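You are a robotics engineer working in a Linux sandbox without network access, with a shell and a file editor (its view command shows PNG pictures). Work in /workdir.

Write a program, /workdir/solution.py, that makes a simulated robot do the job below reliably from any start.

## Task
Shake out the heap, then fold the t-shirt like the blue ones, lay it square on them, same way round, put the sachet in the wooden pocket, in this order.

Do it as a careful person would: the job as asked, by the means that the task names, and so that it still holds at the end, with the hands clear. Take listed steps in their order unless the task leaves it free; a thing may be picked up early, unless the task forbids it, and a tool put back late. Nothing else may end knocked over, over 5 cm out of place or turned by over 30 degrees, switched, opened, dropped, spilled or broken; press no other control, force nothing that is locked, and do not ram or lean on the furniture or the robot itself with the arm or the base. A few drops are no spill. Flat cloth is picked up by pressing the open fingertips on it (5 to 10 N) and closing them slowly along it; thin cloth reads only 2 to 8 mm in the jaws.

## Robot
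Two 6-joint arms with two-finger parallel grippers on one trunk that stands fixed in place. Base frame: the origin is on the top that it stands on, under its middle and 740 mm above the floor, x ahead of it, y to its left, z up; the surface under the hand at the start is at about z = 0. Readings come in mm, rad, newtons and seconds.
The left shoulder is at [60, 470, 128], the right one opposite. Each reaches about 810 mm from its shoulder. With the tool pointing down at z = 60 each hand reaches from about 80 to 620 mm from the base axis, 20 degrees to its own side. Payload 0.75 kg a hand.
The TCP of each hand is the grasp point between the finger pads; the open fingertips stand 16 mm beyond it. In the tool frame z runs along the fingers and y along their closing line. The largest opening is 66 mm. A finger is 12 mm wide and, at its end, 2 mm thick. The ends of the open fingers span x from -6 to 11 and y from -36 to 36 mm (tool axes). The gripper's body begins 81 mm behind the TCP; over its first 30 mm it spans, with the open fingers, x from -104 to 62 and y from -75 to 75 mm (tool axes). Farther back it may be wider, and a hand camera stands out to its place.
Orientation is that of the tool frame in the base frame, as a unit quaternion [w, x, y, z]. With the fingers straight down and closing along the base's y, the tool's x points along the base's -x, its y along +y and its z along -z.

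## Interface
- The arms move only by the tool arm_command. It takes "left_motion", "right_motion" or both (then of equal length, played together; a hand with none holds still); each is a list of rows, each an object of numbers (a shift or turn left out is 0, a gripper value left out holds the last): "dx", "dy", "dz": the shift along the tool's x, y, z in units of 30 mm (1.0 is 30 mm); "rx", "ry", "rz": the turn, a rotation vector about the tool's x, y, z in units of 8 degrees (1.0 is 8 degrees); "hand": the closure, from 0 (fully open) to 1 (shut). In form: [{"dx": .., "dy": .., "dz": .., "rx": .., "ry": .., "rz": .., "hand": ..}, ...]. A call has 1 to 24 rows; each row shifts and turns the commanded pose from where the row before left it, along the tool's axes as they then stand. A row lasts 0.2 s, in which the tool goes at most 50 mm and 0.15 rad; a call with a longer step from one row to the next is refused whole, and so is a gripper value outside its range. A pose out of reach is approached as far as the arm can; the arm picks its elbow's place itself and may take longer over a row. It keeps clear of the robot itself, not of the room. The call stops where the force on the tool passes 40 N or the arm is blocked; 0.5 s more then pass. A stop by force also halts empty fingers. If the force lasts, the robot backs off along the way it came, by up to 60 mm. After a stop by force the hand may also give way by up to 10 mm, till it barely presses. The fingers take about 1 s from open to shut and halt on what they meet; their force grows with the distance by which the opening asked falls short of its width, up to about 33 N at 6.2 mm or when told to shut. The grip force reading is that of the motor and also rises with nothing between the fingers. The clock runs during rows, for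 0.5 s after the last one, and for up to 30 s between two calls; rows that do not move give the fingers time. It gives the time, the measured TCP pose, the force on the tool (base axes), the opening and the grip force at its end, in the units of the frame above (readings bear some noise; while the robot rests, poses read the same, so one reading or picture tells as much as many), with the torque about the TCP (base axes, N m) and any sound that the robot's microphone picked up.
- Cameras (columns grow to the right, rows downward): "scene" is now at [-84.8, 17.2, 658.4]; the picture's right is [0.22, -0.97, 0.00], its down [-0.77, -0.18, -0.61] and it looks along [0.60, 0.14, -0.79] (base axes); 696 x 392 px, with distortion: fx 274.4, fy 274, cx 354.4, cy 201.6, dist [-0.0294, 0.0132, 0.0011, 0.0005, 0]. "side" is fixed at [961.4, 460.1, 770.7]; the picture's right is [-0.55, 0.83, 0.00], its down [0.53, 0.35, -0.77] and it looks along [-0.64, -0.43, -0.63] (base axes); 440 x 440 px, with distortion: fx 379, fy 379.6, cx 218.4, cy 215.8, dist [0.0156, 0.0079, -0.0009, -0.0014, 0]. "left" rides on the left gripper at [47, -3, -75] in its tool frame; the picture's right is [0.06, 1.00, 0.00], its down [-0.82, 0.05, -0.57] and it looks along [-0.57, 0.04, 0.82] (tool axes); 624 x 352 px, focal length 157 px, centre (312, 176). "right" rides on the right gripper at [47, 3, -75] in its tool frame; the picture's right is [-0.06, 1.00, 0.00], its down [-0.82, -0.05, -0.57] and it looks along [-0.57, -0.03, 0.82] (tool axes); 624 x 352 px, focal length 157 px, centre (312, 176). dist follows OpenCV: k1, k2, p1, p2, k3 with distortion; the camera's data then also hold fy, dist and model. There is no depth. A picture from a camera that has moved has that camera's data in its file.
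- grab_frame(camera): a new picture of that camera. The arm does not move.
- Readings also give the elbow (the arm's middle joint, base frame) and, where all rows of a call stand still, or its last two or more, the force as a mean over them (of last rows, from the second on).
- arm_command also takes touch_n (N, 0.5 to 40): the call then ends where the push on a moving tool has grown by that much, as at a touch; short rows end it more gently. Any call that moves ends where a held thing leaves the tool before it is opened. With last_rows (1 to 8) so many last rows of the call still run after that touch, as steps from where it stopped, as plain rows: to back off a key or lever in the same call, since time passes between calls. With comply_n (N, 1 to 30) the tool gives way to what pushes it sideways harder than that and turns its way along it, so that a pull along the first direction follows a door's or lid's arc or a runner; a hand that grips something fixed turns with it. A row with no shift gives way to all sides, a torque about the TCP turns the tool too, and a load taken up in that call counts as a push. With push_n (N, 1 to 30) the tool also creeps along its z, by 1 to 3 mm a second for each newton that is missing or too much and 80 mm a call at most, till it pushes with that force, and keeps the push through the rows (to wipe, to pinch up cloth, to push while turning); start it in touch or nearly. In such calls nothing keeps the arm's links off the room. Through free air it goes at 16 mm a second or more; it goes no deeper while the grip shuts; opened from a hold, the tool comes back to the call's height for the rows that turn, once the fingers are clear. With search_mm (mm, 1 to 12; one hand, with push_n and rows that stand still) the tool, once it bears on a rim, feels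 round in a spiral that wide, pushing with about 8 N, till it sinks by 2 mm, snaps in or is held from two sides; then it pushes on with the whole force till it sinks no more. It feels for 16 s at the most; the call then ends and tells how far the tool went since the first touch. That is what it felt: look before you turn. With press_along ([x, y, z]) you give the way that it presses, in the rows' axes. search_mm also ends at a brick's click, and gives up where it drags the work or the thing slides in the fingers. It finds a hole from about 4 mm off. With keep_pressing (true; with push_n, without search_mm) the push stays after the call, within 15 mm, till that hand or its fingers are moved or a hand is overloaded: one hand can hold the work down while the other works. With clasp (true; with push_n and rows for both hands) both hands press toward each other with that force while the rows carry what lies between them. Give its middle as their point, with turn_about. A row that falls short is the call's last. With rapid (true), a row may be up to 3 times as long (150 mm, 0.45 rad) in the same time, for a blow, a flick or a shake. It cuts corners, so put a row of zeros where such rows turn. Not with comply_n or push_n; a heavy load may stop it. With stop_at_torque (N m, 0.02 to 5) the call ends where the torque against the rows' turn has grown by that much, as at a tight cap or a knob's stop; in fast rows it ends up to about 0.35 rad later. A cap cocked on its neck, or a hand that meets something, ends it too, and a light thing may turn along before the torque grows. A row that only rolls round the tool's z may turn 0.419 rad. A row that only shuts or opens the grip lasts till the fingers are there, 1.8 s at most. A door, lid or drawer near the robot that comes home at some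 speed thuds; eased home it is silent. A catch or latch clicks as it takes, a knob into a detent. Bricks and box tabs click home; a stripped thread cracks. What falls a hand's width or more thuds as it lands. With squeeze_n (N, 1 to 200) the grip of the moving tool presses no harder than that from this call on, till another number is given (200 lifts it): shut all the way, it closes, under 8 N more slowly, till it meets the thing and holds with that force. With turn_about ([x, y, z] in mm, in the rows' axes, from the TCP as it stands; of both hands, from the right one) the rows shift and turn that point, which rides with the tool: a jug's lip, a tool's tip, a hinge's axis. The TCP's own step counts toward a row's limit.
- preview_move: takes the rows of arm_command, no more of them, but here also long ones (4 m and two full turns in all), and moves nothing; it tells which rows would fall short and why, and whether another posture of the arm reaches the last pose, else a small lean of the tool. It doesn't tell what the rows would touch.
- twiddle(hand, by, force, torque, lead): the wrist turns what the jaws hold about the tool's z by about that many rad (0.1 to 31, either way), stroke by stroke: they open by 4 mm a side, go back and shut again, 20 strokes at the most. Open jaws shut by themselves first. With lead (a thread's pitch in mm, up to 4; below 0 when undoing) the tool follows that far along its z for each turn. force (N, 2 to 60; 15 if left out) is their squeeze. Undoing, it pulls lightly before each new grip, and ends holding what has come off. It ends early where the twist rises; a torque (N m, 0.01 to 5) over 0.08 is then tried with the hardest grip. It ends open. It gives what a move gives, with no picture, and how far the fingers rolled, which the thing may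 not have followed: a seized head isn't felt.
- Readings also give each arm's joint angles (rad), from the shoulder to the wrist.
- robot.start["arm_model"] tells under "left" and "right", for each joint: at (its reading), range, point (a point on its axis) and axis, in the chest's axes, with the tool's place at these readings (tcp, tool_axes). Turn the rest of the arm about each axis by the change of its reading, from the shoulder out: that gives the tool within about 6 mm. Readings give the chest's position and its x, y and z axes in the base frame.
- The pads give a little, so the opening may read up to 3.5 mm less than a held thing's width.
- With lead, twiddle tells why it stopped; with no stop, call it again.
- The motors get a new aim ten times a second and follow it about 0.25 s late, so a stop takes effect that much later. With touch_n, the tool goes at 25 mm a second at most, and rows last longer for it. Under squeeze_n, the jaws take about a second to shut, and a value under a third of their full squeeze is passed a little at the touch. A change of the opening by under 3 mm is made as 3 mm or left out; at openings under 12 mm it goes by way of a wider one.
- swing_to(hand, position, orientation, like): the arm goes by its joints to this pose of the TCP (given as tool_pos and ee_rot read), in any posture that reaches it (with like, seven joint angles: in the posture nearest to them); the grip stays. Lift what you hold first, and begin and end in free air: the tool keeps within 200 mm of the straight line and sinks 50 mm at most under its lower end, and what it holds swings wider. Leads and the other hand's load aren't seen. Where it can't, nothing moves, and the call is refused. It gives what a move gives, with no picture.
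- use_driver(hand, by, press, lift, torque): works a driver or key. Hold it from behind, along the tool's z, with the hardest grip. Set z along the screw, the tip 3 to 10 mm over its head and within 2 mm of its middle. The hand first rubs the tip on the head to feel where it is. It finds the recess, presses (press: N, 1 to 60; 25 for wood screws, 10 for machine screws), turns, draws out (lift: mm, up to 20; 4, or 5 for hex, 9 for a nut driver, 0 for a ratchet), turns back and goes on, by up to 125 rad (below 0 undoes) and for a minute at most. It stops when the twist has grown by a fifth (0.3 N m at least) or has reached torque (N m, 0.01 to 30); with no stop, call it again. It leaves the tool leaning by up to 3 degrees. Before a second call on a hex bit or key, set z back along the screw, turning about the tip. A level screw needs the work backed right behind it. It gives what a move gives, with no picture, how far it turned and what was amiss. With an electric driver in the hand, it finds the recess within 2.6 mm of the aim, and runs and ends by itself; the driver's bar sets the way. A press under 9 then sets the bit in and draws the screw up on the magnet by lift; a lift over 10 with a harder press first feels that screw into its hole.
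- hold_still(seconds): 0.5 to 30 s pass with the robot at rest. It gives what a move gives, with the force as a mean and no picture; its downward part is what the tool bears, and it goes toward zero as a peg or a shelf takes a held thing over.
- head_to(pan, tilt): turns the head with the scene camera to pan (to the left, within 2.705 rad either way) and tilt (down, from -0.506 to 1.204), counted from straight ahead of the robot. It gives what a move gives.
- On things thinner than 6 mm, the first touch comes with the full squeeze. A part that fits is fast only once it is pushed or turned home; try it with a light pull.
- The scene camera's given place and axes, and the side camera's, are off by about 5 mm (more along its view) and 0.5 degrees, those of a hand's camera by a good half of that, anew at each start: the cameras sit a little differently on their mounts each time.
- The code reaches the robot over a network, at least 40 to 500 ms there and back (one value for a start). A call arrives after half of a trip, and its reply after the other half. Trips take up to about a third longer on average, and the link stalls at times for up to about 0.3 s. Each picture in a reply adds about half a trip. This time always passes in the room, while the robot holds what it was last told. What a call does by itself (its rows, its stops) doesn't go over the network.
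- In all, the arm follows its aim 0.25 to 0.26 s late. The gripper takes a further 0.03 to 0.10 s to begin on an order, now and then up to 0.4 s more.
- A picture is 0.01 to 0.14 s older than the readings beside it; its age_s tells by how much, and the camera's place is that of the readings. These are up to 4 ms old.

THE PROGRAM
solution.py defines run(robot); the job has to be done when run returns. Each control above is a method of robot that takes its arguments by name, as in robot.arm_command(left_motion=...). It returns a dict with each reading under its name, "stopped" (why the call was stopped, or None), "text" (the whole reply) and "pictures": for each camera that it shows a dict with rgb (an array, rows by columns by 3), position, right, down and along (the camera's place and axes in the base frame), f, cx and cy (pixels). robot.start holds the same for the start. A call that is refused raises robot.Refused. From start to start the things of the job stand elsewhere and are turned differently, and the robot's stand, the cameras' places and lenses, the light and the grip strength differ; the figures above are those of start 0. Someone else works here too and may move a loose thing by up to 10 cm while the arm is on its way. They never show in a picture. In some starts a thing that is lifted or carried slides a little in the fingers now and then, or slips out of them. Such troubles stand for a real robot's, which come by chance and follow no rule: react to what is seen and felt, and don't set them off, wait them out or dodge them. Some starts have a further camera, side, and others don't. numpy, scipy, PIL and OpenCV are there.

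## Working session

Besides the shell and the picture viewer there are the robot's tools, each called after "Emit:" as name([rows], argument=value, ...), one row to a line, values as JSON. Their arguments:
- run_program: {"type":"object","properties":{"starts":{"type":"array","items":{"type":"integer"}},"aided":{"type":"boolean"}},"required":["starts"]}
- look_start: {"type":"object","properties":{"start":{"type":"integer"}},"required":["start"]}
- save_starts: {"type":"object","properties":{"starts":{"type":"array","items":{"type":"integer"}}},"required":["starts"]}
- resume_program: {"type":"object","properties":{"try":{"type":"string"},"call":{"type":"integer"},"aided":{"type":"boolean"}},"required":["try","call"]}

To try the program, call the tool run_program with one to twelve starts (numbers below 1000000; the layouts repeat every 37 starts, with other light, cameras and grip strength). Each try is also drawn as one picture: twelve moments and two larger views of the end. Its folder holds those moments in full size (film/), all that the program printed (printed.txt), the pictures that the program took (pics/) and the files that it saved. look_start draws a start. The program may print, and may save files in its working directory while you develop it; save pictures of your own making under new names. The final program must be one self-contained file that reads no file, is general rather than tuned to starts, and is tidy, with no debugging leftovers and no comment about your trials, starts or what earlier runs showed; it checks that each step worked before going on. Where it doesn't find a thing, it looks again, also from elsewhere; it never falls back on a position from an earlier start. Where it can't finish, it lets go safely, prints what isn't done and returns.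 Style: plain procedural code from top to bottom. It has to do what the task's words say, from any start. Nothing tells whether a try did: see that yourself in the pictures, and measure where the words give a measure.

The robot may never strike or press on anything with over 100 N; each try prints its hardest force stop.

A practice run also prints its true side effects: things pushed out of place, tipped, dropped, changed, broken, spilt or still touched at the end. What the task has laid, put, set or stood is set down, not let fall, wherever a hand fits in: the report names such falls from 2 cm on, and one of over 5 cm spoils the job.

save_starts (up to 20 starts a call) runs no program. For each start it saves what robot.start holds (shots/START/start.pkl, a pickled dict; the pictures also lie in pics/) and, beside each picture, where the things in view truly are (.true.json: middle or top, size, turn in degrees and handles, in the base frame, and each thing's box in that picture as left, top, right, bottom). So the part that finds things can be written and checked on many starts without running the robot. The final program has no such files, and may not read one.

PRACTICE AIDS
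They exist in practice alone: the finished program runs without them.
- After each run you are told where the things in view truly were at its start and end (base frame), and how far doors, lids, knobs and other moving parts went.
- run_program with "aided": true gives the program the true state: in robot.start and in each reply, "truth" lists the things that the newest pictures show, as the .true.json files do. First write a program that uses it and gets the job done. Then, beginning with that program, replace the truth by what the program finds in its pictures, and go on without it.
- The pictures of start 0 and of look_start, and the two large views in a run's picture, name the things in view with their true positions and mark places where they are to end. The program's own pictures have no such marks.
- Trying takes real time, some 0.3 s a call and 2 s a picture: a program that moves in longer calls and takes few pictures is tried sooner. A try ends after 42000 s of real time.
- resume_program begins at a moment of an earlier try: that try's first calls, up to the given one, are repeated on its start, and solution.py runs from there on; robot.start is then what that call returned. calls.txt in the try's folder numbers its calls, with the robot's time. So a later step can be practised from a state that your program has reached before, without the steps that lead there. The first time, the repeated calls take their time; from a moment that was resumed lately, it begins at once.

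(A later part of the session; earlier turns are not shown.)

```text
truly, at the start (base frame, mm): yellow t-shirt middle [313.0, 21.0, 32.0], its own corners (two of the hem, then the upper outer ends) [[392.0, 12.0, 1.0], [320.0, 17.0, 1.0], [282.0, 127.0, 1.0], [355.0, -64.0, 1.0]], the middle of its top edge [235.0, 58.0, 5.0], 21% lying open; sachet middle [446.0, -422.0, 11.0], turned 89.0 degrees; wooden pocket top [269.0, 350.0, 8.0], turned 84.0 degrees; folded blue t-shirt middle [446.0, 329.0, 39.0], turned 85.0 degrees; linen board middle [398.0, 337.0, 13.0], turned 84.0 degrees; folded blue t-shirt middle [444.0, 339.0, 18.0], turned 84.0 degrees
truly, at the end (base frame, mm): yellow t-shirt middle [466.0, 346.0, 69.0], its own corners (two of the hem, then the upper outer ends) [[391.0, 322.0, 54.0], [403.0, 414.0, 62.0], [445.0, 446.0, 45.0], [400.0, 267.0, 57.0]], the middle of its top edge [367.0, 370.0, 52.0], 23% lying open; sachet middle [446.0, -422.0, 11.0], turned 89.0 degrees; wooden pocket top [269.0, 350.0, 8.0], turned 84.0 degrees; linen board middle [398.0, 337.0, 13.0], turned 84.0 degrees; folded blue t-shirt middle [446.0, 329.0, 39.0], turned 85.0 degrees; folded blue t-shirt middle [444.0, 339.0, 18.0], turned 84.0 degrees
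3 6.  9. ] ang=[ 1.4 -0.6 -0. ] F=[1.0, -0.1, 7.2] w=2.2 g=33.7
[over] t=90.6 stop=None
    l p=[497.1  23.7  38.7] err=[-2.9 -0.5  8.8] ang=[-0.  -0.  -0.3] F=[-3.1, 1.7, 1.8] w=3.5 g=32.4
    r p=[ 514.1 -110.7   33.9] err=[-4.   2.1  4. ] ang=[0.1 0.6 0.3] F=[-6.4, -2.9, 1.0] w=2.2 g=32.5
{'name': 'yellow t-shirt', 'centre': [423.0, -49.0, 16.0], 'corners': [[325.0, 5.0, 24.0], [344.0, -138.0, 17.0], [544.0, -110.0, 13.0], [535.0, 15.0, 8.0]], 'top_z': 44.0, 'own_corners': [[538.0, -68.0, 4.0], [522.0, 21.0, 15.0], [433.0, 63.0, 2.0], [444.0, -154.0, 1.0]], 'lies_open': 0.25, 'neck': [524.0, -33.0, 2.0]}
pile [443.98311194 327.63984372  -3.48939088] {'name': 'folded blue t-shirt', 'centre': [446.0, 329.0, 39.0], 'size': [189.0, 229.0, 21.0], 'yaw': 85.0, 'tilt': 0, 'foot_top_z': [29.0, 50.0]}
packet length 223 width 176 mid 4 slopes -0.253 0.117
   match left [-12.  -2.] miss 76 of 2776
[down] t=102.3 stop=None
    l p=[346.4 -53.9  26.9] err=[ 2.1  0.1 14. ] ang=[-0.8 -1.1  0.3] F=[1.7, -1.8, 5.5] w=60.5 g=0.5
    r p=[ 193.1 -423.5  278. ] err=[-1.9 -1.2 -2. ] ang=[ 0.7  0.5 -0. ] F=[0.9, 1.6, -1.5] w=30.1 g=0.1
[pinch] t=104.5 stop=None
    l p=[345.7 -56.5  23.7] err=[ 1.4 -2.5 16.4] ang=[-1.2 -1.4 -0.3] F=[-4.3, 6.2, 7.9] w=5.8 g=21.8
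    r p=[ 193.2 -423.5  278.5] err=[-1.8 -1.2 -1.5] ang=[ 0.7  0.3 -0. ] F=[2.2, 0.6, -0.6] w=30.1 g=0.1
[hang] t=109.0 stop=None
    l p=[284.9 332.  295.6] err=[ 2.6 -2.8 -0.4] ang=[-0.5  0.3  0. ] F=[3.2, -2.4, 2.3] w=5.4 g=20.1
    r p=[ 193.  -423.6  279. ] err=[-2.  -1.3 -1. ] ang=[ 0.7  0.2 -0. ] F=[1.1, 0.5, 0.1] w=30.1 g=0.2
{'name': 'yellow t-shirt', 'centre': [291.0, 351.0, 212.0], 'corners': [[244.0, 269.0, 169.0], [336.0, 287.0, 117.0], [346.0, 432.0, 147.0], [266.0, 461.0, 207.0]], 'top_z': 320.0, 'own_corners': [[315.0, 329.0, 105.0], [296.0, 414.0, 119.0], [272.0, 461.0, 193.0], [252.0, 275.0, 163.0]], 'lies_open': 0.11, 'neck': [284.0, 372.0, 95.0]}
[set] t=112.4 stop=None
    l p=[519.3 318.6  78.1] err=[-6.  -1.3  2.1] ang=[-0.4  0.6  0. ] F=[-7.1, 1.0, 1.1] w=5.4 g=20.0
    r p=[ 193.  -423.5  279.3] err=[-2.  -1.2 -0.7] ang=[ 0.7  0.2 -0. ] F=[2.5, -0.3, -0.7] w=30.1 g=0.1
{'name': 'yellow t-shirt', 'centre': [466.0, 346.0, 69.0], 'corners': [[399.0, 255.0, 55.0], [513.0, 237.0, 72.0], [562.0, 384.0, 65.0], [368.0, 426.0, 57.0]], 'top_z': 113.0, 'own_corners': [[391.0, 322.0, 54.0], [403.0, 414.0, 62.0], [445.0, 446.0, 45.0], [400.0, 267.0, 57.0]], 'lies_open': 0.23, 'neck': [367.0, 370.0, 52.0]}

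start 6: the program ran to its end; ended at 122 s after 70 calls; force stops 0; side effects: none; picture: runs/007_start6/film.png
truly, at the start (base frame, mm): yellow t-shirt middle [288.0, 29.0, 32.0], its own corners (two of the hem, then the upper outer ends) [[363.0, 55.0, 1.0], [295.0, 28.0, 1.0], [213.0, 111.0, 1.0], [361.0, -30.0, 1.0]], the middle of its top edge [201.0, 28.0, 5.0], 20% lying open; sachet middle [334.0, -414.0, 11.0], turned -19.0 degrees; wooden pocket top [212.0, 323.0, 8.0], turned 94.0 degrees; folded blue t-shirt middle [389.0, 333.0, 39.0], turned 95.0 degrees; linen board middle [340.0, 332.0, 13.0], turned 94.0 degrees; folded blue t-shirt middle [384.0, 334.0, 18.0], turned 93.0 degrees
truly, at the end (base frame, mm): yellow t-shirt middle [379.0, 356.0, 69.0], its own corners (two of the hem, then the upper outer ends) [[288.0, 286.0, 53.0], [340.0, 435.0, 13.0], [347.0, 430.0, 78.0], [261.0, 287.0, 43.0]], the middle of its top edge [314.0, 343.0, 51.0], 25% lying open; sachet middle [334.0, -414.0, 11.0], turned -19.0 degrees; wooden pocket top [212.0, 323.0, 8.0], turned 94.0 degrees; folded blue t-shirt middle [389.0, 333.0, 39.0], turned 95.0 degrees; linen board middle [340.0, 332.0, 13.0], turned 94.0 degrees; folded blue t-shirt middle [384.0, 334.0, 18.0], turned 93.0 degrees
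] err=[4.1 4.9 8.5] ang=[ 1.6 -1.1 -0.1] F=[0.5, -1.0, 10.1] w=3.3 g=33.0
[over] t=98.1 stop=None
    l p=[451.1  90.5  33.9] err=[-2.6 -0.3  4. ] ang=[ 0.2  0.2 -0.2] F=[-4.5, 2.1, 1.7] w=3.0 g=32.6
    r p=[ 474.  -158.8   33.7] err=[-3.5  0.5  3.8] ang=[0.3 0.2 0.4] F=[-4.6, -3.0, 1.6] w=3.3 g=33.0
{'name': 'yellow t-shirt', 'centre': [377.0, -36.0, 14.0], 'corners': [[273.0, 68.0, 10.0], [307.0, -142.0, 6.0], [495.0, -161.0, 16.0], [466.0, 93.0, 6.0]], 'top_z': 47.0, 'own_corners': [[495.0, -161.0, 16.0], [449.0, 58.0, 7.0], [403.0, 53.0, 3.0], [438.0, -146.0, 1.0]], 'lies_open': 0.33, 'neck': [478.0, -37.0, 2.0]}
pile [389.75122692 334.52470463   4.31304749] {'name': 'folded blue t-shirt', 'centre': [389.0, 333.0, 39.0], 'size': [189.0, 229.0, 21.0], 'yaw': 95.0, 'tilt': 0, 'foot_top_z': [29.0, 50.0]}
packet length 212 width 243 mid 0 slopes 0.08 -0.167
   match left [-12.  12.] miss 41 of 2599
[down] t=107.3 stop=None
    l p=[290.9 -31.7  21.6] err=[ 3.6 -1.5  7.9] ang=[-0.5 -0.7  0.1] F=[1.3, -1.3, 3.7] w=49.8 g=0.1
    r p=[ 194.4 -423.   278. ] err=[-0.6 -0.7 -2. ] ang=[0.6 0.2 0.5] F=[0.4, 0.7, -2.4] w=30.3 g=0.0
[pinch] t=109.0 stop=None
    l p=[298.7 -33.   21.1] err=[11.4 -2.8 15.2] ang=[-1.5 -1.8  0.3] F=[5.8, -7.8, 14.7] w=4.8 g=33.5
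    r p=[ 194.3 -422.8  278.6] err=[-0.7 -0.5 -1.4] ang=[0.6 0.2 0.5] F=[0.7, 1.1, -2.4] w=30.3 g=0.0
[hang] t=113.7 stop=None
    l p=[229.9 332.4 293.5] err=[ 1.7 -2.8  0.1] ang=[-0.5 -0.2 -0.2] F=[2.3, -2.3, 2.5] w=4.2 g=33.1
    r p=[ 194.2 -423.   278.9] err=[-0.8 -0.7 -1.1] ang=[0.6 0.1 0.4] F=[1.3, 0.9, -0.2] w=30.3 g=0.0
{'name': 'yellow t-shirt', 'centre': [229.0, 342.0, 184.0], 'corners': [[145.0, 262.0, 153.0], [278.0, 266.0, 115.0], [276.0, 437.0, 109.0], [201.0, 425.0, 161.0]], 'top_z': 303.0, 'own_corners': [[283.0, 303.0, 65.0], [233.0, 420.0, 99.0], [197.0, 407.0, 157.0], [196.0, 283.0, 64.0]], 'lies_open': 0.13, 'neck': [269.0, 349.0, 100.0]}
[set] t=117.8 stop=None
    l p=[468.3 353.4  77.4] err=[-5.4 -0.4  1.4] ang=[-0.4  0.4 -0. ] F=[-6.0, 0.8, 0.4] w=4.5 g=33.8
    r p=[ 194.2 -423.1  279.3] err=[-0.8 -0.8 -0.7] ang=[ 0.6 -0.1  0.4] F=[1.7, 0.3, -0.5] w=30.3 g=0.2
{'name': 'yellow t-shirt', 'centre': [379.0, 356.0, 69.0], 'corners': [[250.0, 289.0, 47.0], [345.0, 233.0, 59.0], [490.0, 375.0, 67.0], [474.0, 455.0, 64.0]], 'top_z': 119.0, 'own_corners': [[288.0, 286.0, 53.0], [340.0, 435.0, 13.0], [347.0, 430.0, 78.0], [261.0, 287.0, 43.0]], 'lies_open': 0.25, 'neck': [314.0, 343.0, 51.0]}

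start 26: the program ran to its end; ended at 144 s after 81 calls; force stops 0; side effects: none; picture: runs/007_start26/film.png
truly, at the start (base frame, mm): yellow t-shirt middle [380.0, -37.0, 32.0], its own corners (two of the hem, then the upper outer ends) [[459.0, -40.0, 1.0], [387.0, -41.0, 1.0], [340.0, 66.0, 1.0], [428.0, -119.0, 1.0]], the middle of its top edge [299.0, -7.0, 5.0], 21% lying open; sachet middle [478.0, -470.0, 11.0], turned 25.0 degrees; wooden pocket top [343.0, 308.0, 8.0], turned 78.0 degrees; folded blue t-shirt middle [515.0, 268.0, 39.0], turned 78.0 degrees; linen board middle [469.0, 281.0, 13.0], turned 78.0 degrees; folded blue t-shirt middle [516.0, 277.0, 18.0], turned 77.0 degrees
truly, at the end (base frame, mm): yellow t-shirt middle [546.0, 269.0, 72.0], its own corners (two of the hem, then the upper outer ends) [[448.0, 235.0, 51.0], [517.0, 350.0, 76.0], [546.0, 355.0, 59.0], [486.0, 211.0, 80.0]], the middle of its top edge [447.0, 313.0, 53.0], 20% lying open; sachet middle [478.0, -470.0, 11.0], turned 25.0 degrees; wooden pocket top [343.0, 308.0, 8.0], turned 78.0 degrees; linen board middle [469.0, 281.0, 13.0], turned 78.0 degrees; folded blue t-shirt middle [516.0, 268.0, 39.0], turned 78.0 degrees; folded blue t-shirt middle [516.0, 277.0, 18.0], turned 77.0 degrees
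 ang=[ 2.5 -1.5 -0.8] F=[4.4, -2.7, 14.5] w=7.2 g=22.7
[over] t=121.8 stop=None
    l p=[434.2 -27.8  39.3] err=[-3.3 -3.3  9.4] ang=[-0.6 -0.1 -0. ] F=[-1.2, 0.6, 3.3] w=8.7 g=24.9
    r p=[ 442.9 -124.7   39.5] err=[-1.   0.7  9.6] ang=[ 0.6  0.  -0.2] F=[-5.6, -2.1, 4.7] w=7.0 g=22.3
{'name': 'yellow t-shirt', 'centre': [389.0, -75.0, 19.0], 'corners': [[292.0, -17.0, 12.0], [302.0, -146.0, 16.0], [506.0, -134.0, 2.0], [480.0, 1.0, 8.0]], 'top_z': 68.0, 'own_corners': [[473.0, -131.0, 21.0], [461.0, 4.0, 11.0], [394.0, -3.0, 7.0], [422.0, -130.0, 14.0]], 'lies_open': 0.22, 'neck': [491.0, -82.0, 2.0]}
pile [512.01169318 274.36585751 -10.19910023] {'name': 'folded blue t-shirt', 'centre': [515.0, 268.0, 39.0], 'size': [189.0, 229.0, 21.0], 'yaw': 78.0, 'tilt': 0, 'foot_top_z': [29.0, 50.0]}
packet length 227 width 154 mid 8 slopes -0.023 -0.014
   match left [ -4. -14.] miss 79 of 2800
[down] t=129.5 stop=None
    l p=[318.2 -84.9  25.6] err=[ 3.3 -2.5 12.9] ang=[-0.9 -0.7  0.1] F=[2.1, -3.4, 8.2] w=59.7 g=0.1
    r p=[ 194.7 -420.6  281.2] err=[-0.3  1.7  1.2] ang=[ 0.3  0.5 -0.4] F=[1.1, -0.7, -1.4] w=29.9 g=0.0
[pinch] t=131.7 stop=None
    l p=[320.6 -86.1  24.6] err=[ 5.7 -3.7 18.1] ang=[-1.3 -1.1  0.2] F=[-0.5, 2.1, 9.6] w=8.4 g=25.2
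    r p=[ 194.9 -420.4  281.8] err=[-0.1  1.9  1.8] ang=[ 0.4  0.4 -0.4] F=[0.6, -0.7, -0.2] w=29.9 g=0.0
[hang] t=136.0 stop=None
    l p=[364.9 284.7 295.4] err=[ 4.5 -2.2 -4.6] ang=[-0.5  0.8  0.1] F=[4.9, -2.3, 2.4] w=7.8 g=24.4
    r p=[ 194.7 -420.5  282.3] err=[-0.3  1.8  2.3] ang=[ 0.4  0.3 -0.4] F=[1.0, -0.4, -0.2] w=29.9 g=0.1
{'name': 'yellow t-shirt', 'centre': [370.0, 297.0, 213.0], 'corners': [[319.0, 248.0, 255.0], [441.0, 253.0, 160.0], [431.0, 352.0, 140.0], [354.0, 391.0, 200.0]], 'top_z': 312.0, 'own_corners': [[376.0, 247.0, 99.0], [381.0, 369.0, 139.0], [357.0, 377.0, 199.0], [349.0, 254.0, 168.0]], 'lies_open': 0.11, 'neck': [343.0, 307.0, 93.0]}
[set] t=139.3 stop=None
    l p=[595.7 241.7  82. ] err=[-5.2 -2.   6. ] ang=[-0.7  0.5 -0.1] F=[-11.8, 5.3, 1.6] w=8.1 g=24.3
    r p=[ 194.6 -420.5  282.6] err=[-0.4  1.8  2.6] ang=[ 0.3  0.3 -0.4] F=[1.4, -0.4, 0.4] w=29.9 g=0.0
{'name': 'yellow t-shirt', 'centre': [546.0, 269.0, 72.0], 'corners': [[417.0, 267.0, 51.0], [599.0, 179.0, 76.0], [631.0, 317.0, 84.0], [451.0, 340.0, 64.0]], 'top_z': 109.0, 'own_corners': [[448.0, 235.0, 51.0], [517.0, 350.0, 76.0], [546.0, 355.0, 59.0], [486.0, 211.0, 80.0]], 'lies_open': 0.2, 'neck': [447.0, 313.0, 53.0]}

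start 27: the program ran to its end; ended at 128 s after 70 calls; force stops 0; side effects: none; picture: runs/007_start27/film.png
truly, at the start (base frame, mm): yellow t-shirt middle [493.0, 126.0, 32.0], its own corners (two of the hem, then the upper outer ends) [[572.0, 134.0, 1.0], [500.0, 122.0, 1.0], [440.0, 222.0, 1.0], [552.0, 51.0, 1.0]], the middle of its top edge [409.0, 144.0, 5.0], 20% lying open; sachet middle [568.0, -315.0, 11.0], turned 67.0 degrees; wooden pocket top [378.0, 421.0, 8.0], turned 104.0 degrees; linen board middle [503.0, 453.0, 13.0], turned 104.0 degrees; folded blue t-shirt middle [550.0, 462.0, 39.0], turned 105.0 degrees; folded blue t-shirt middle [546.0, 461.0, 18.0], turned 104.0 degrees
truly, at the end (base frame, mm): yellow t-shirt middle [581.0, 460.0, 70.0], its own corners (two of the hem, then the upper outer ends) [[504.0, 393.0, 51.0], [495.0, 486.0, 51.0], [511.0, 530.0, 72.0], [597.0, 443.0, 67.0]], the middle of its top edge [486.0, 438.0, 51.0], 23% lying open; sachet middle [568.0, -315.0, 11.0], turned 67.0 degrees; wooden pocket top [378.0, 421.0, 8.0], turned 104.0 degrees; linen board middle [503.0, 453.0, 13.0], turned 104.0 degrees; folded blue t-shirt middle [550.0, 462.0, 39.0], turned 105.0 degrees; folded blue t-shirt middle [546.0, 461.0, 18.0], turned 104.0 degrees
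rr=[4.7 2.1 2.9] ang=[ 0.6 -1.1 -0.3] F=[2.3, 1.6, 9.8] w=5.4 g=20.4
[over] t=105.2 stop=None
    l p=[488.   58.8  32.6] err=[-2.7 -0.   2.7] ang=[ 0.3  0.1 -0.2] F=[-4.0, 1.6, 1.1] w=2.7 g=14.4
    r p=[491.5 -39.8  27.3] err=[-2.2 -3.1 -2.6] ang=[-1.2 -0.1 -0.1] F=[-6.8, -4.2, 4.2] w=4.6 g=33.0
{'name': 'yellow t-shirt', 'centre': [419.0, 12.0, 17.0], 'corners': [[325.0, 83.0, 34.0], [338.0, -69.0, 7.0], [528.0, -65.0, 2.0], [543.0, 60.0, 9.0]], 'top_z': 57.0, 'own_corners': [[537.0, -36.0, 6.0], [475.0, 71.0, 30.0], [439.0, 83.0, 3.0], [405.0, 0.0, 11.0]], 'lies_open': 0.23, 'neck': [530.0, 6.0, 2.0]}
pile [541.4088579  452.40383862  15.81852996] {'name': 'folded blue t-shirt', 'centre': [550.0, 462.0, 39.0], 'size': [189.0, 229.0, 21.0], 'yaw': 105.0, 'tilt': 0, 'foot_top_z': [29.0, 50.0]}
packet length 220 width 171 mid 11 slopes -0.11 0.042
   match left [-8. -8.] miss 109 of 2893
[down] t=112.8 stop=None
    l p=[354.4  11.7  23.5] err=[ 3.9 -0.8  9.7] ang=[-0.3 -0.6  0.2] F=[1.2, -0.8, 6.7] w=65.5 g=0.0
    r p=[ 192.7 -421.8  277.1] err=[-2.3  0.5 -2.9] ang=[-0.9 -0.1  0. ] F=[1.7, 1.9, -0.6] w=29.7 g=0.1
[pinch] t=115.5 stop=None
    l p=[358.6  11.5  21.4] err=[ 8.1 -1.  10.9] ang=[-1.  -1.4  0.4] F=[5.7, -5.1, 13.2] w=8.1 g=29.4
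    r p=[ 192.5 -421.9  277.2] err=[-2.5  0.4 -2.8] ang=[-0.9 -0.1  0. ] F=[1.3, 1.1, 0.0] w=29.7 g=0.1
[hang] t=119.9 stop=None
    l p=[392.6 399.8 280.2] err=[ 3.5 -3.7 -5.4] ang=[-0.6  0.7 -0.3] F=[4.5, -1.0, 1.8] w=7.5 g=27.5
    r p=[ 192.3 -422.   277.3] err=[-2.7  0.3 -2.7] ang=[-0.8 -0.2 -0.1] F=[0.4, 1.9, 0.4] w=29.7 g=0.1
{'name': 'yellow t-shirt', 'centre': [399.0, 403.0, 216.0], 'corners': [[335.0, 462.0, 270.0], [356.0, 342.0, 267.0], [479.0, 353.0, 169.0], [390.0, 484.0, 180.0]], 'top_z': 305.0, 'own_corners': [[422.0, 369.0, 111.0], [419.0, 465.0, 118.0], [364.0, 455.0, 158.0], [402.0, 390.0, 235.0]], 'lies_open': 0.11, 'neck': [432.0, 408.0, 105.0]}
[set] t=123.3 stop=None
    l p=[612.6 462.9  81.5] err=[-2.4 -4.6  5.5] ang=[-0.7 -0.2 -0.3] F=[-11.6, -0.3, 4.1] w=7.6 g=28.0
    r p=[ 192.2 -422.1  277.4] err=[-2.8  0.2 -2.6] ang=[-0.8 -0.2 -0.1] F=[1.1, 0.5, -0.1] w=29.7 g=0.0
{'name': 'yellow t-shirt', 'centre': [581.0, 460.0, 70.0], 'corners': [[460.0, 480.0, 64.0], [485.0, 375.0, 50.0], [668.0, 407.0, 92.0], [615.0, 568.0, 75.0]], 'top_z': 129.0, 'own_corners': [[504.0, 393.0, 51.0], [495.0, 486.0, 51.0], [511.0, 530.0, 72.0], [597.0, 443.0, 67.0]], 'lies_open': 0.23, 'neck': [486.0, 438.0, 51.0]}

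start 9: the program ran to its end; ended at 144 s after 70 calls; force stops 0; side effects: none; picture: runs/007_start9/film.png
truly, at the start (base frame, mm): yellow t-shirt middle [424.0, 155.0, 32.0], its own corners (two of the hem, then the upper outer ends) [[500.0, 178.0, 1.0], [432.0, 153.0, 1.0], [353.0, 240.0, 1.0], [495.0, 93.0, 1.0]], the middle of its top edge [337.0, 158.0, 5.0], 21% lying open; sachet middle [429.0, -315.0, 11.0], turned 131.0 degrees; wooden pocket top [252.0, 461.0, 8.0], turned 90.0 degrees; folded blue t-shirt middle [430.0, 458.0, 39.0], turned 91.0 degrees; linen board middle [381.0, 461.0, 13.0], turned 90.0 degrees; folded blue t-shirt middle [428.0, 463.0, 18.0], turned 89.0 degrees
truly, at the end (base frame, mm): yellow t-shirt middle [445.0, 463.0, 69.0], its own corners (two of the hem, then the upper outer ends) [[387.0, 460.0, 64.0], [370.0, 536.0, 51.0], [409.0, 555.0, 56.0], [407.0, 444.0, 70.0]], the middle of its top edge [353.0, 455.0, 51.0], 21% lying open; sachet middle [429.0, -315.0, 11.0], turned 131.0 degrees; wooden pocket top [252.0, 461.0, 8.0], turned 90.0 degrees; linen board middle [381.0, 461.0, 13.0], turned 90.0 degrees; folded blue t-shirt middle [430.0, 458.0, 39.0], turned 91.0 degrees; folded blue t-shirt middle [428.0, 463.0, 18.0], turned 89.0 degrees
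] err=[0.2 2.3 8.9] ang=[ 1.2 -0.5  0.1] F=[1.3, 1.1, 2.0] w=2.3 g=33.0
[over] t=117.4 stop=None
    l p=[508.2  73.   36.1] err=[-3.  -1.4  6.2] ang=[ 0.1  0.3 -0.1] F=[-6.0, 4.2, 3.6] w=3.8 g=33.5
    r p=[531.  -27.1  33.6] err=[-6.4  0.1  4. ] ang=[-0.2  0.5 -0.1] F=[-8.7, -5.9, 0.3] w=2.3 g=33.1
{'name': 'yellow t-shirt', 'centre': [431.0, 19.0, 16.0], 'corners': [[331.0, 67.0, 16.0], [354.0, -70.0, 6.0], [527.0, -53.0, 7.0], [532.0, 92.0, 9.0]], 'top_z': 53.0, 'own_corners': [[536.0, 42.0, 2.0], [523.0, 87.0, 12.0], [438.0, 115.0, 9.0], [471.0, 3.0, 22.0]], 'lies_open': 0.23, 'neck': [529.0, 10.0, 2.0]}
pile [433.44346896 462.82143345   0.86724279] {'name': 'folded blue t-shirt', 'centre': [430.0, 458.0, 39.0], 'size': [189.0, 229.0, 21.0], 'yaw': 91.0, 'tilt': 0, 'foot_top_z': [29.0, 50.0]}
packet length 214 width 174 mid 6 slopes 0.045 -0.025
   match left [-12. -12.] miss 75 of 2785
[down] t=127.1 stop=None
    l p=[355.   -0.6  25.3] err=[ 5.  -2.  11.6] ang=[-0.5 -0.7  0. ] F=[0.8, -0.7, 10.3] w=59.7 g=0.0
    r p=[ 189.6 -427.7  281.4] err=[-5.4 -5.4  1.4] ang=[ 1.1  0.3 -0.2] F=[1.2, -0.1, -1.1] w=30.0 g=0.1
[pinch] t=129.4 stop=None
    l p=[356.8   0.8  25.7] err=[ 6.8 -0.6  6. ] ang=[-0.3 -0.8  0.4] F=[-1.1, 2.4, 8.5] w=8.4 g=26.2
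    r p=[ 189.5 -427.7  281.6] err=[-5.5 -5.4  1.6] ang=[ 1.1  0.3 -0.2] F=[1.3, 0.0, -0.6] w=30.0 g=0.1
[hang] t=134.8 stop=None
    l p=[275.4 446.1 286.9] err=[ 3.9 -2.5 -0.1] ang=[-0.6  0.2  0.1] F=[3.4, -0.7, 2.2] w=7.6 g=24.3
    r p=[ 189.3 -427.7  281.8] err=[-5.7 -5.4  1.8] ang=[ 1.1  0.2 -0.2] F=[1.5, 0.6, 0.4] w=30.0 g=0.1
{'name': 'yellow t-shirt', 'centre': [279.0, 464.0, 199.0], 'corners': [[216.0, 539.0, 168.0], [251.0, 390.0, 271.0], [337.0, 411.0, 120.0], [346.0, 523.0, 122.0]], 'top_z': 299.0, 'own_corners': [[303.0, 461.0, 91.0], [278.0, 528.0, 96.0], [230.0, 538.0, 168.0], [288.0, 448.0, 159.0]], 'lies_open': 0.1, 'neck': [275.0, 454.0, 88.0]}
[set] t=139.2 stop=None
    l p=[506.5 450.4  80.1] err=[-3.9 -1.8  4.1] ang=[-0.6  0.2  0.3] F=[-7.9, 0.8, 5.8] w=8.0 g=25.6
    r p=[ 189.1 -427.7  281.9] err=[-5.9 -5.4  1.9] ang=[ 1.1  0.2 -0.2] F=[1.3, -0.2, 0.8] w=30.0 g=0.1
{'name': 'yellow t-shirt', 'centre': [445.0, 463.0, 69.0], 'corners': [[361.0, 534.0, 56.0], [341.0, 407.0, 72.0], [529.0, 386.0, 71.0], [524.0, 522.0, 72.0]], 'top_z': 102.0, 'own_corners': [[387.0, 460.0, 64.0], [370.0, 536.0, 51.0], [409.0, 555.0, 56.0], [407.0, 444.0, 70.0]], 'lies_open': 0.21, 'neck': [353.0, 455.0, 51.0]}

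start 20: the program crashed; ended at 98 s after 62 calls; force stops 0; side effects: tee is still touched; picture: runs/007_start20/film.png
truly, at the start (base frame, mm): yellow t-shirt middle [466.0, 116.0, 32.0], its own corners (two of the hem, then the upper outer ends) [[540.0, 143.0, 1.0], [473.0, 115.0, 1.0], [391.0, 197.0, 1.0], [540.0, 58.0, 1.0]], the middle of its top edge [379.0, 114.0, 5.0], 20% lying open; sachet middle [488.0, -344.0, 11.0], turned 108.0 degrees; wooden pocket top [342.0, 379.0, 8.0], turned 109.0 degrees; linen board middle [465.0, 420.0, 13.0], turned 109.0 degrees; folded blue t-shirt middle [511.0, 433.0, 39.0], turned 109.0 degrees; folded blue t-shirt middle [507.0, 435.0, 18.0], turned 108.0 degrees
truly, at the end (base frame, mm): yellow t-shirt middle [397.0, -4.0, 18.0], its own corners (two of the hem, then the upper outer ends) [[469.0, -56.0, 21.0], [485.0, 45.0, 19.0], [427.0, 74.0, 9.0], [438.0, -48.0, 11.0]], the middle of its top edge [514.0, 10.0, 2.0], 19% lying open; sachet middle [488.0, -344.0, 11.0], turned 108.0 degrees; wooden pocket top [342.0, 379.0, 8.0], turned 109.0 degrees; linen board middle [465.0, 420.0, 13.0], turned 109.0 degrees

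[over] t=86.3 stop=None
    l p=[482.8  50.   38. ] err=[-2.9 -1.9  8.1] ang=[-0.3  0.1 -0.1] F=[-5.0, 3.6, 4.0] w=5.9 g=20.1
    r p=[481.  -42.7  35.4] err=[-2.9  0.3  5.5] ang=[0.3 0.5 0.1] F=[-6.3, -3.6, 2.3] w=3.8 g=20.9
{'name': 'yellow t-shirt', 'centre': [407.0, -2.0, 20.0], 'corners': [[312.0, 55.0, 8.0], [314.0, -60.0, 18.0], [532.0, -43.0, 2.0], [525.0, 47.0, 8.0]], 'top_z': 58.0, 'own_corners': [[485.0, -56.0, 22.0], [496.0, 50.0, 24.0], [434.0, 74.0, 9.0], [443.0, -47.0, 10.0]], 'lies_open': 0.19, 'neck': [517.0, 9.0, 2.0]}
pile None {'name': 'folded blue t-shirt', 'centre': [511.0, 433.0, 39.0], 'size': [189.0, 229.0, 21.0], 'yaw': 109.0, 'tilt': 0, 'foot_top_z': [29.0, 50.0]}
packet length 226 width 132 mid 2 slopes 0.063 0.064
   match left [-4. -2.] miss 138 of 2820
[down] t=93.9 stop=None
    l p=[327.1   3.4  25.8] err=[ 3.6 -0.9 11.9] ang=[-0.5 -0.6  0.3] F=[1.2, -1.5, 6.9] w=59.8 g=0.4
    r p=[ 193.8 -423.4  279.5] err=[-1.2 -1.1 -0.5] ang=[ 1.   0.3 -0.3] F=[-0.6, -0.1, -1.9] w=29.8 g=0.0
[pinch] t=97.5 stop=None
    l p=[330.4   2.2  25.9] err=[ 6.9 -2.1 15. ] ang=[-1.1 -1.5  0.3] F=[1.1, 1.1, 13.4] w=10.1 g=16.4
    r p=[ 193.6 -423.6  280.2] err=[-1.4 -1.3  0.2] ang=[ 1.   0.3 -0.3] F=[0.3, 0.9, -0.9] w=29.8 g=0.2
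Traceback (most recent call last):
  File "solution.py", line 467, in run
    if not carry(shirt,x,pile): show('failed'); let_go(['left'])
           ~~~~~^^^^^^^^^^^^^^
  File "solution.py", line 437, in carry
    if not go(left=[at(T[h]+b,30,R[h]),at(up,hang+20,reach(h,[lift(up,hang+20)],x[2]-90,0)),over(-150,PILE_TOP+hang+25)],step=38): return False
                                                                                            ~~~~^^^^^^^^^^^^^^^^^^^^^^^
  File "solution.py", line 435, in over
    def over(u,z,pace=None,tilt=0): return at(spot(u),z,reach(h,[lift(spot(u),z)],pile[2]-90,tilt,toward=pile[2]),None,pace)
                                              ~~~~^^^
  File "solution.py", line 434, in <lambda>
    spot=lambda u:place(A(u,0),pile)+b
                  ~~~~~^^^^^^^^^^^^^
  File "solution.py", line 174, in place
    def place(P,x): return x[:2]+P[...,:1]*along(x[2])+P[...,1:2]*perp(along(x[2]))
                           ~^^^^
TypeError: 'NoneType' object is not subscriptable

start 21: the program ran to its end; ended at 77 s after 41 calls; force stops 0; side effects: none; picture: runs/007_start21/film.png
truly, at the start (base frame, mm): yellow t-shirt middle [336.0, 45.0, 32.0], its own corners (two of the hem, then the upper outer ends) [[415.0, 46.0, 1.0], [342.0, 41.0, 1.0], [290.0, 145.0, 1.0], [387.0, -34.0, 1.0]], the middle of its top edge [253.0, 71.0, 5.0], 21% lying open; sachet middle [361.0, -446.0, 11.0], turned -25.0 degrees; wooden pocket top [212.0, 385.0, 8.0], turned 70.0 degrees; folded blue t-shirt middle [378.0, 323.0, 39.0], turned 71.0 degrees; folded blue t-shirt middle [380.0, 328.0, 18.0], turned 70.0 degrees; linen board middle [333.0, 342.0, 13.0], turned 70.0 degrees
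truly, at the end (base frame, mm): yellow t-shirt middle [315.0, -80.0, 6.0], its own corners (two of the hem, then the upper outer ends) [[107.0, -230.0, 2.0], [131.0, 77.0, 2.0], [393.0, 93.0, 8.0], [394.0, -229.0, 1.0]], the middle of its top edge [511.0, -86.0, 2.0], 87% lying open; sachet middle [361.0, -446.0, 11.0], turned -25.0 degrees; wooden pocket top [212.0, 385.0, 8.0], turned 70.0 degrees; linen board middle [333.0, 342.0, 13.0], turned 70.0 degrees; folded blue t-shirt middle [378.0, 323.0, 39.0], turned 71.0 degrees; folded blue t-shirt middle [380.0, 328.0, 18.0], turned 70.0 degrees
1.3627689356151), 'cover': 0.9928591251373291, 'area': np.float64(132972.0), 'hem': np.float64(2.1421891880260393), 'span': (np.float64(-204.03556288359457), np.float64(198.11256140166353))} {'name': 'yellow t-shirt', 'centre': [339.0, -86.0, 5.0], 'corners': [[141.0, 79.0, 15.0], [138.0, -241.0, 5.0], [482.0, -245.0, 11.0], [499.0, 67.0, 12.0]], 'top_z': 32.0, 'own_corners': [[138.0, -241.0, 5.0], [145.0, 70.0, 2.0], [417.0, 82.0, 11.0], [399.0, -229.0, 1.0]], 'lies_open': 0.87, 'neck': [536.0, -90.0, 2.0]}
   match left [-8. -6.] miss 18 of 2394
   match right [-4. -6.] miss 34 of 2514
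[down] t=59.5 stop=None
    l p=[152.8  63.2  22.7] err=[ 1.5 -3.7  9.8] ang=[-0.7 -0.7  0.2] F=[0.6, -1.2, 3.0] w=34.3 g=0.1
    r p=[ 158.6 -226.1   21.4] err=[2.5 1.5 6.5] ang=[ 1.1 -0.6 -0.2] F=[0.2, -0.5, 5.2] w=34.6 g=0.1
[pinch] t=61.4 stop=None
    l p=[154.1  59.6  20.4] err=[ 2.8 -7.3 14.2] ang=[-1.8 -0.9  0.2] F=[0.5, -1.8, 13.6] w=4.6 g=24.3
    r p=[ 158.9 -223.3   20.7] err=[2.8 4.3 8.5] ang=[ 1.8 -1.2 -0.2] F=[-0.5, -0.2, 10.3] w=4.3 g=23.8
[shaken] t=68.3 stop=None
    l p=[429.3  79.1 539.9] err=[-2.2  1.9 -0. ] ang=[ 0.1  0.3 -0.5] F=[-5.6, 3.8, -9.7] w=4.3 g=23.7
    r p=[ 426.3 -230.2  535. ] err=[-7.  -3.8 -4.9] ang=[0.5 0.3 0.5] F=[-3.7, 0.1, -5.3] w=3.2 g=23.9
{'name': 'yellow t-shirt', 'centre': [447.0, -75.0, 363.0], 'corners': [[426.0, 110.0, 243.0], [423.0, -245.0, 256.0], [484.0, -237.0, 237.0], [467.0, 97.0, 244.0]], 'top_z': 557.0, 'own_corners': [[419.0, -215.0, 509.0], [435.0, 70.0, 522.0], [436.0, 102.0, 244.0], [430.0, -232.0, 234.0]], 'lies_open': 0.13, 'neck': [438.0, -83.0, 178.0]}
[laid] t=73.6 stop=None
    l p=[139.8  68.2  31.3] err=[ 3.8 -2.1  7.8] ang=[-0.7 -0.6  0.7] F=[-0.2, -1.5, 2.7] w=4.3 g=23.9
    r p=[ 143.5 -219.2   31.1] err=[3.5 3.1 7.6] ang=[ 0.8 -1.  -0.5] F=[0.4, 1.2, 2.3] w=3.0 g=23.8
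state {'frame': array([122.39394214, -64.56958191,  -1.86449042]), 'width': np.float64(318.01622952653037), 'length': np.float64(401.9934696799664), 'cover': 0.9888328909873962, 'area': np.float64(129604.0), 'hem': np.float64(2.3574090757870443), 'span': (np.float64(-206.71798116708464), np.float64(205.37312379534526))} {'name': 'yellow t-shirt', 'centre': [315.0, -80.0, 6.0], 'corners': [[107.0, -230.0, 2.0], [447.0, -265.0, 6.0], [477.0, 75.0, 12.0], [125.0, 85.0, 17.0]], 'top_z': 27.0, 'own_corners': [[107.0, -230.0, 2.0], [131.0, 77.0, 2.0], [393.0, 93.0, 8.0], [394.0, -229.0, 1.0]], 'lies_open': 0.87, 'neck': [511.0, -86.0, 2.0]}

start 5: the program ran to its end; ended at 132 s after 67 calls; force stops 0; side effects: none; picture: runs/007_start5/film.png
truly, at the start (base frame, mm): yellow t-shirt middle [465.0, 34.0, 32.0], its own corners (two of the hem, then the upper outer ends) [[540.0, 60.0, 1.0], [472.0, 33.0, 1.0], [390.0, 116.0, 1.0], [538.0, -25.0, 1.0]], the middle of its top edge [378.0, 33.0, 5.0], 20% lying open; sachet middle [524.0, -381.0, 11.0], turned -3.0 degrees; wooden pocket top [395.0, 301.0, 8.0], turned 102.0 degrees; linen board middle [521.0, 327.0, 13.0], turned 102.0 degrees; folded blue t-shirt middle [569.0, 334.0, 39.0], turned 102.0 degrees; folded blue t-shirt middle [565.0, 333.0, 18.0], turned 101.0 degrees
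truly, at the end (base frame, mm): yellow t-shirt middle [565.0, 339.0, 67.0], its own corners (two of the hem, then the upper outer ends) [[498.0, 326.0, 51.0], [513.0, 416.0, 55.0], [551.0, 427.0, 86.0], [453.0, 232.0, 12.0]], the middle of its top edge [458.0, 362.0, 54.0], 26% lying open; sachet middle [524.0, -381.0, 11.0], turned -3.0 degrees; wooden pocket top [395.0, 301.0, 8.0], turned 102.0 degrees; linen board middle [521.0, 327.0, 13.0], turned 102.0 degrees
1
    r p=[141.5 -85.4  19.2] err=[ 4.3 -1.3 -1.3] ang=[-0.3 -0.9 -0.4] F=[1.0, -0.1, 9.0] w=4.9 g=31.0
[over] t=109.0 stop=None
    l p=[469.4   8.9  32.1] err=[-2.4  1.1  2.2] ang=[ 0.3  0.2 -0.1] F=[-6.3, 4.4, 1.6] w=3.2 g=31.1
    r p=[479.4 -81.7  26.6] err=[-1.6 -4.4 -3.3] ang=[-1.2 -0.   0.2] F=[-4.9, -3.8, 3.1] w=4.8 g=31.0
{'name': 'yellow t-shirt', 'centre': [412.0, -49.0, 20.0], 'corners': [[314.0, 3.0, 17.0], [338.0, -119.0, 22.0], [539.0, -94.0, 2.0], [534.0, 2.0, 11.0]], 'top_z': 72.0, 'own_corners': [[480.0, -110.0, 15.0], [456.0, 9.0, 22.0], [438.0, 32.0, 5.0], [432.0, -82.0, 9.0]], 'lies_open': 0.2, 'neck': [522.0, -43.0, 2.0]}
pile [566.76232001 339.08000676  11.13916052] None
packet length 219 width 145 mid 4 slopes 0.032 0.08
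   unreachable? left [328. -53.  71.] [-1.09127928  0.97830568  0.50900344 -0.01550257  1.62299033  0.45854189]
   match left [ 0. -6.] miss 78 of 2798
[down] t=117.6 stop=None
    l p=[333.3 -52.5  22.4] err=[ 1.  -3.8  9.2] ang=[-0.3 -0.7  0.2] F=[3.9, -7.6, 13.1] w=60.1 g=0.0
    r p=[ 194.6 -421.   276.4] err=[-0.4  1.3 -3.6] ang=[-1.   0.1  0.2] F=[2.8, 0.1, 0.5] w=29.8 g=0.2
[pinch] t=120.0 stop=None
    l p=[335.  -50.9  22.7] err=[ 2.7 -2.2  3.5] ang=[-0.3 -0.4  0.3] F=[0.8, -2.2, 3.4] w=8.1 g=19.5
    r p=[ 194.5 -420.9  276.6] err=[-0.5  1.4 -3.4] ang=[-1.   0.1  0.2] F=[2.4, 0.7, 0.7] w=29.8 g=0.0
[hang] t=124.3 stop=None
    l p=[423.7 299.7 283.2] err=[ 4.1 -4.4 -8.9] ang=[-0.3  1.3 -0. ] F=[7.3, -2.8, 3.4] w=7.9 g=18.8
    r p=[ 194.4 -420.8  276.6] err=[-0.6  1.5 -3.4] ang=[-0.9 -0.   0.3] F=[1.7, 0.2, 0.3] w=29.8 g=0.1
{'name': 'yellow t-shirt', 'centre': [422.0, 307.0, 173.0], 'corners': [[336.0, 307.0, 68.0], [395.0, 217.0, 44.0], [491.0, 237.0, 170.0], [456.0, 395.0, 147.0]], 'top_z': 301.0, 'own_corners': [[461.0, 317.0, 72.0], [413.0, 390.0, 116.0], [381.0, 361.0, 164.0], [412.0, 230.0, 25.0]], 'lies_open': 0.15, 'neck': [409.0, 331.0, 60.0]}
[set] t=128.1 stop=None
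    l p=[648.5 346.1  78.3] err=[-5.4 -4.1  2.5] ang=[-0.9  0.8 -0. ] F=[-12.5, 1.4, 3.2] w=8.1 g=18.9
    r p=[ 194.2 -420.9  276.9] err=[-0.8  1.4 -3.1] ang=[-0.9 -0.   0.3] F=[1.4, -0.6, 0.3] w=29.8 g=0.0
{'name': 'yellow t-shirt', 'centre': [565.0, 339.0, 67.0], 'corners': [[434.0, 344.0, 56.0], [456.0, 214.0, 16.0], [667.0, 330.0, 66.0], [593.0, 433.0, 79.0]], 'top_z': 105.0, 'own_corners': [[498.0, 326.0, 51.0], [513.0, 416.0, 55.0], [551.0, 427.0, 86.0], [453.0, 232.0, 12.0]], 'lies_open': 0.26, 'neck': [458.0, 362.0, 54.0]}

start 30: the program ran to its end; ended at 154 s after 84 calls; force stops 0; side effects: none; picture: runs/007_start30/film.png
truly, at the start (base frame, mm): yellow t-shirt middle [369.0, 153.0, 32.0], its own corners (two of the hem, then the upper outer ends) [[436.0, 110.0, 1.0], [372.0, 146.0, 1.0], [387.0, 262.0, 1.0], [368.0, 59.0, 1.0]], the middle of its top edge [315.0, 221.0, 5.0], 20% lying open; sachet middle [60.0, -237.0, 11.0], turned -68.0 degrees; wooden pocket top [555.0, 432.0, 8.0], turned 34.0 degrees; folded blue t-shirt middle [652.0, 284.0, 39.0], turned 35.0 degrees; linen board middle [627.0, 325.0, 13.0], turned 34.0 degrees; folded blue t-shirt middle [660.0, 291.0, 18.0], turned 33.0 degrees
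truly, at the end (base frame, mm): yellow t-shirt middle [660.0, 246.0, 71.0], its own corners (two of the hem, then the upper outer ends) [[582.0, 248.0, 53.0], [666.0, 280.0, 51.0], [690.0, 314.0, 57.0], [547.0, 244.0, 58.0]], the middle of its top edge [595.0, 378.0, 51.0], 23% lying open; sachet middle [60.0, -237.0, 11.0], turned -68.0 degrees; wooden pocket top [556.0, 432.0, 8.0], turned 34.0 degrees
h] t=126.1 stop=None
    l p=[113.5 154.3  26.4] err=[ 4.3 -1.8 16.4] ang=[-0.3 -1.1 -0.2] F=[0.6, 0.1, 2.4] w=40.2 g=0.0
    r p=[98.3 60.6 44.3] err=[ 2.4  0.3 40.4] ang=[ 0.6 -0.5 -0. ] F=[-0.5, 2.1, 1.2] w=40.4 g=0.0
[over] t=129.5 stop=None
    l p=[436.9 154.2  47.9] err=[-1.6 -0.3 18. ] ang=[ 0.3 -0.2 -0.4] F=[-3.5, 1.9, 1.8] w=3.0 g=30.2
    r p=[437.4  59.6  70.8] err=[-1.4  1.  40.9] ang=[ 0.3 -0.1  0.7] F=[2.1, 2.4, 1.1] w=1.8 g=30.2
{'name': 'yellow t-shirt', 'centre': [368.0, 99.0, 19.0], 'corners': [[283.0, 174.0, 13.0], [264.0, 45.0, 11.0], [508.0, 46.0, 5.0], [507.0, 150.0, 9.0]], 'top_z': 63.0, 'own_corners': [[428.0, 54.0, 36.0], [423.0, 144.0, 32.0], [411.0, 160.0, 14.0], [407.0, 15.0, 1.0]], 'lies_open': 0.23, 'neck': [493.0, 98.0, 2.0]}
pile [644.80536289 278.85777969 -55.12230911] None
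packet length 235 width 152 mid 1 slopes -0.006 -0.218
   match left [-2. -2.] miss 155 of 2919
[down] t=138.1 stop=None
    l p=[288.9  97.6  35. ] err=[ 4.7 -1.1 19.8] ang=[-0.2 -1.  -0. ] F=[0.6, 0.3, 1.5] w=60.0 g=0.1
    r p=[ 194.8 -427.9  308.7] err=[-0.2 -5.6 28.7] ang=[1.1 0.3 0.3] F=[1.6, 2.2, -0.9] w=29.8 g=0.0
[pinch] t=140.3 stop=None
    l p=[288.9  97.1  25.9] err=[ 4.7 -1.6 19.4] ang=[-0.2 -1.  -0. ] F=[-0.9, -1.1, 5.7] w=7.0 g=25.1
    r p=[ 195.  -428.3  308.9] err=[-0.  -6.  28.9] ang=[1.1 0.2 0.3] F=[0.4, 2.1, -1.7] w=29.8 g=0.1
[hang] t=145.2 stop=None
    l p=[554.7 403.3 323.3] err=[ 0.2 -0.2 15.5] ang=[-0.3 -0.1  0.5] F=[-7.6, 0.7, -4.6] w=6.3 g=23.7
    r p=[ 194.6 -428.1  309.6] err=[-0.4 -5.8 29.6] ang=[1.2 0.1 0.3] F=[0.8, 0.1, -0.6] w=29.8 g=0.0
{'name': 'yellow t-shirt', 'centre': [561.0, 390.0, 219.0], 'corners': [[475.0, 395.0, 153.0], [562.0, 317.0, 188.0], [626.0, 369.0, 153.0], [584.0, 467.0, 282.0]], 'top_z': 336.0, 'own_corners': [[532.0, 336.0, 159.0], [623.0, 359.0, 148.0], [614.0, 419.0, 172.0], [489.0, 391.0, 143.0]], 'lies_open': 0.1, 'neck': [563.0, 412.0, 70.0]}
[set] t=148.8 stop=None
    l p=[695.6 206.5  91.9] err=[ 1.6  3.  19.6] ang=[ 0.3 -0.3  0.4] F=[2.0, 0.1, 2.7] w=6.0 g=22.7
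    r p=[ 194.1 -428.2  310.2] err=[-0.9 -5.9 30.2] ang=[1.  0.2 0.3] F=[0.2, -1.7, -1.5] w=29.8 g=0.0
{'name': 'yellow t-shirt', 'centre': [660.0, 246.0, 71.0], 'corners': [[613.0, 392.0, 64.0], [547.0, 235.0, 43.0], [671.0, 142.0, 79.0], [766.0, 223.0, 68.0]], 'top_z': 119.0, 'own_corners': [[582.0, 248.0, 53.0], [666.0, 280.0, 51.0], [690.0, 314.0, 57.0], [547.0, 244.0, 58.0]], 'lies_open': 0.23, 'neck': [595.0, 378.0, 51.0]}
```

```bash
cd /workdir; python3 dev/tv.py -s 300 -c scene -b 40,640,-330,270 runs/007_start17 runs/007_start4 runs/007_start32 runs/007_start15 runs/007_start6 runs/007_start26 -k 1:7 -o view/m.png;  python3 dev/tv.py -s 300 -c scene -b 40,640,-330,270 runs/007_start27 runs/007_start9 runs/007_start20 runs/007_start21 runs/007_start5 runs/007_start30 -k 1:7 -o view/m2.png
```

```text
(no output)
```

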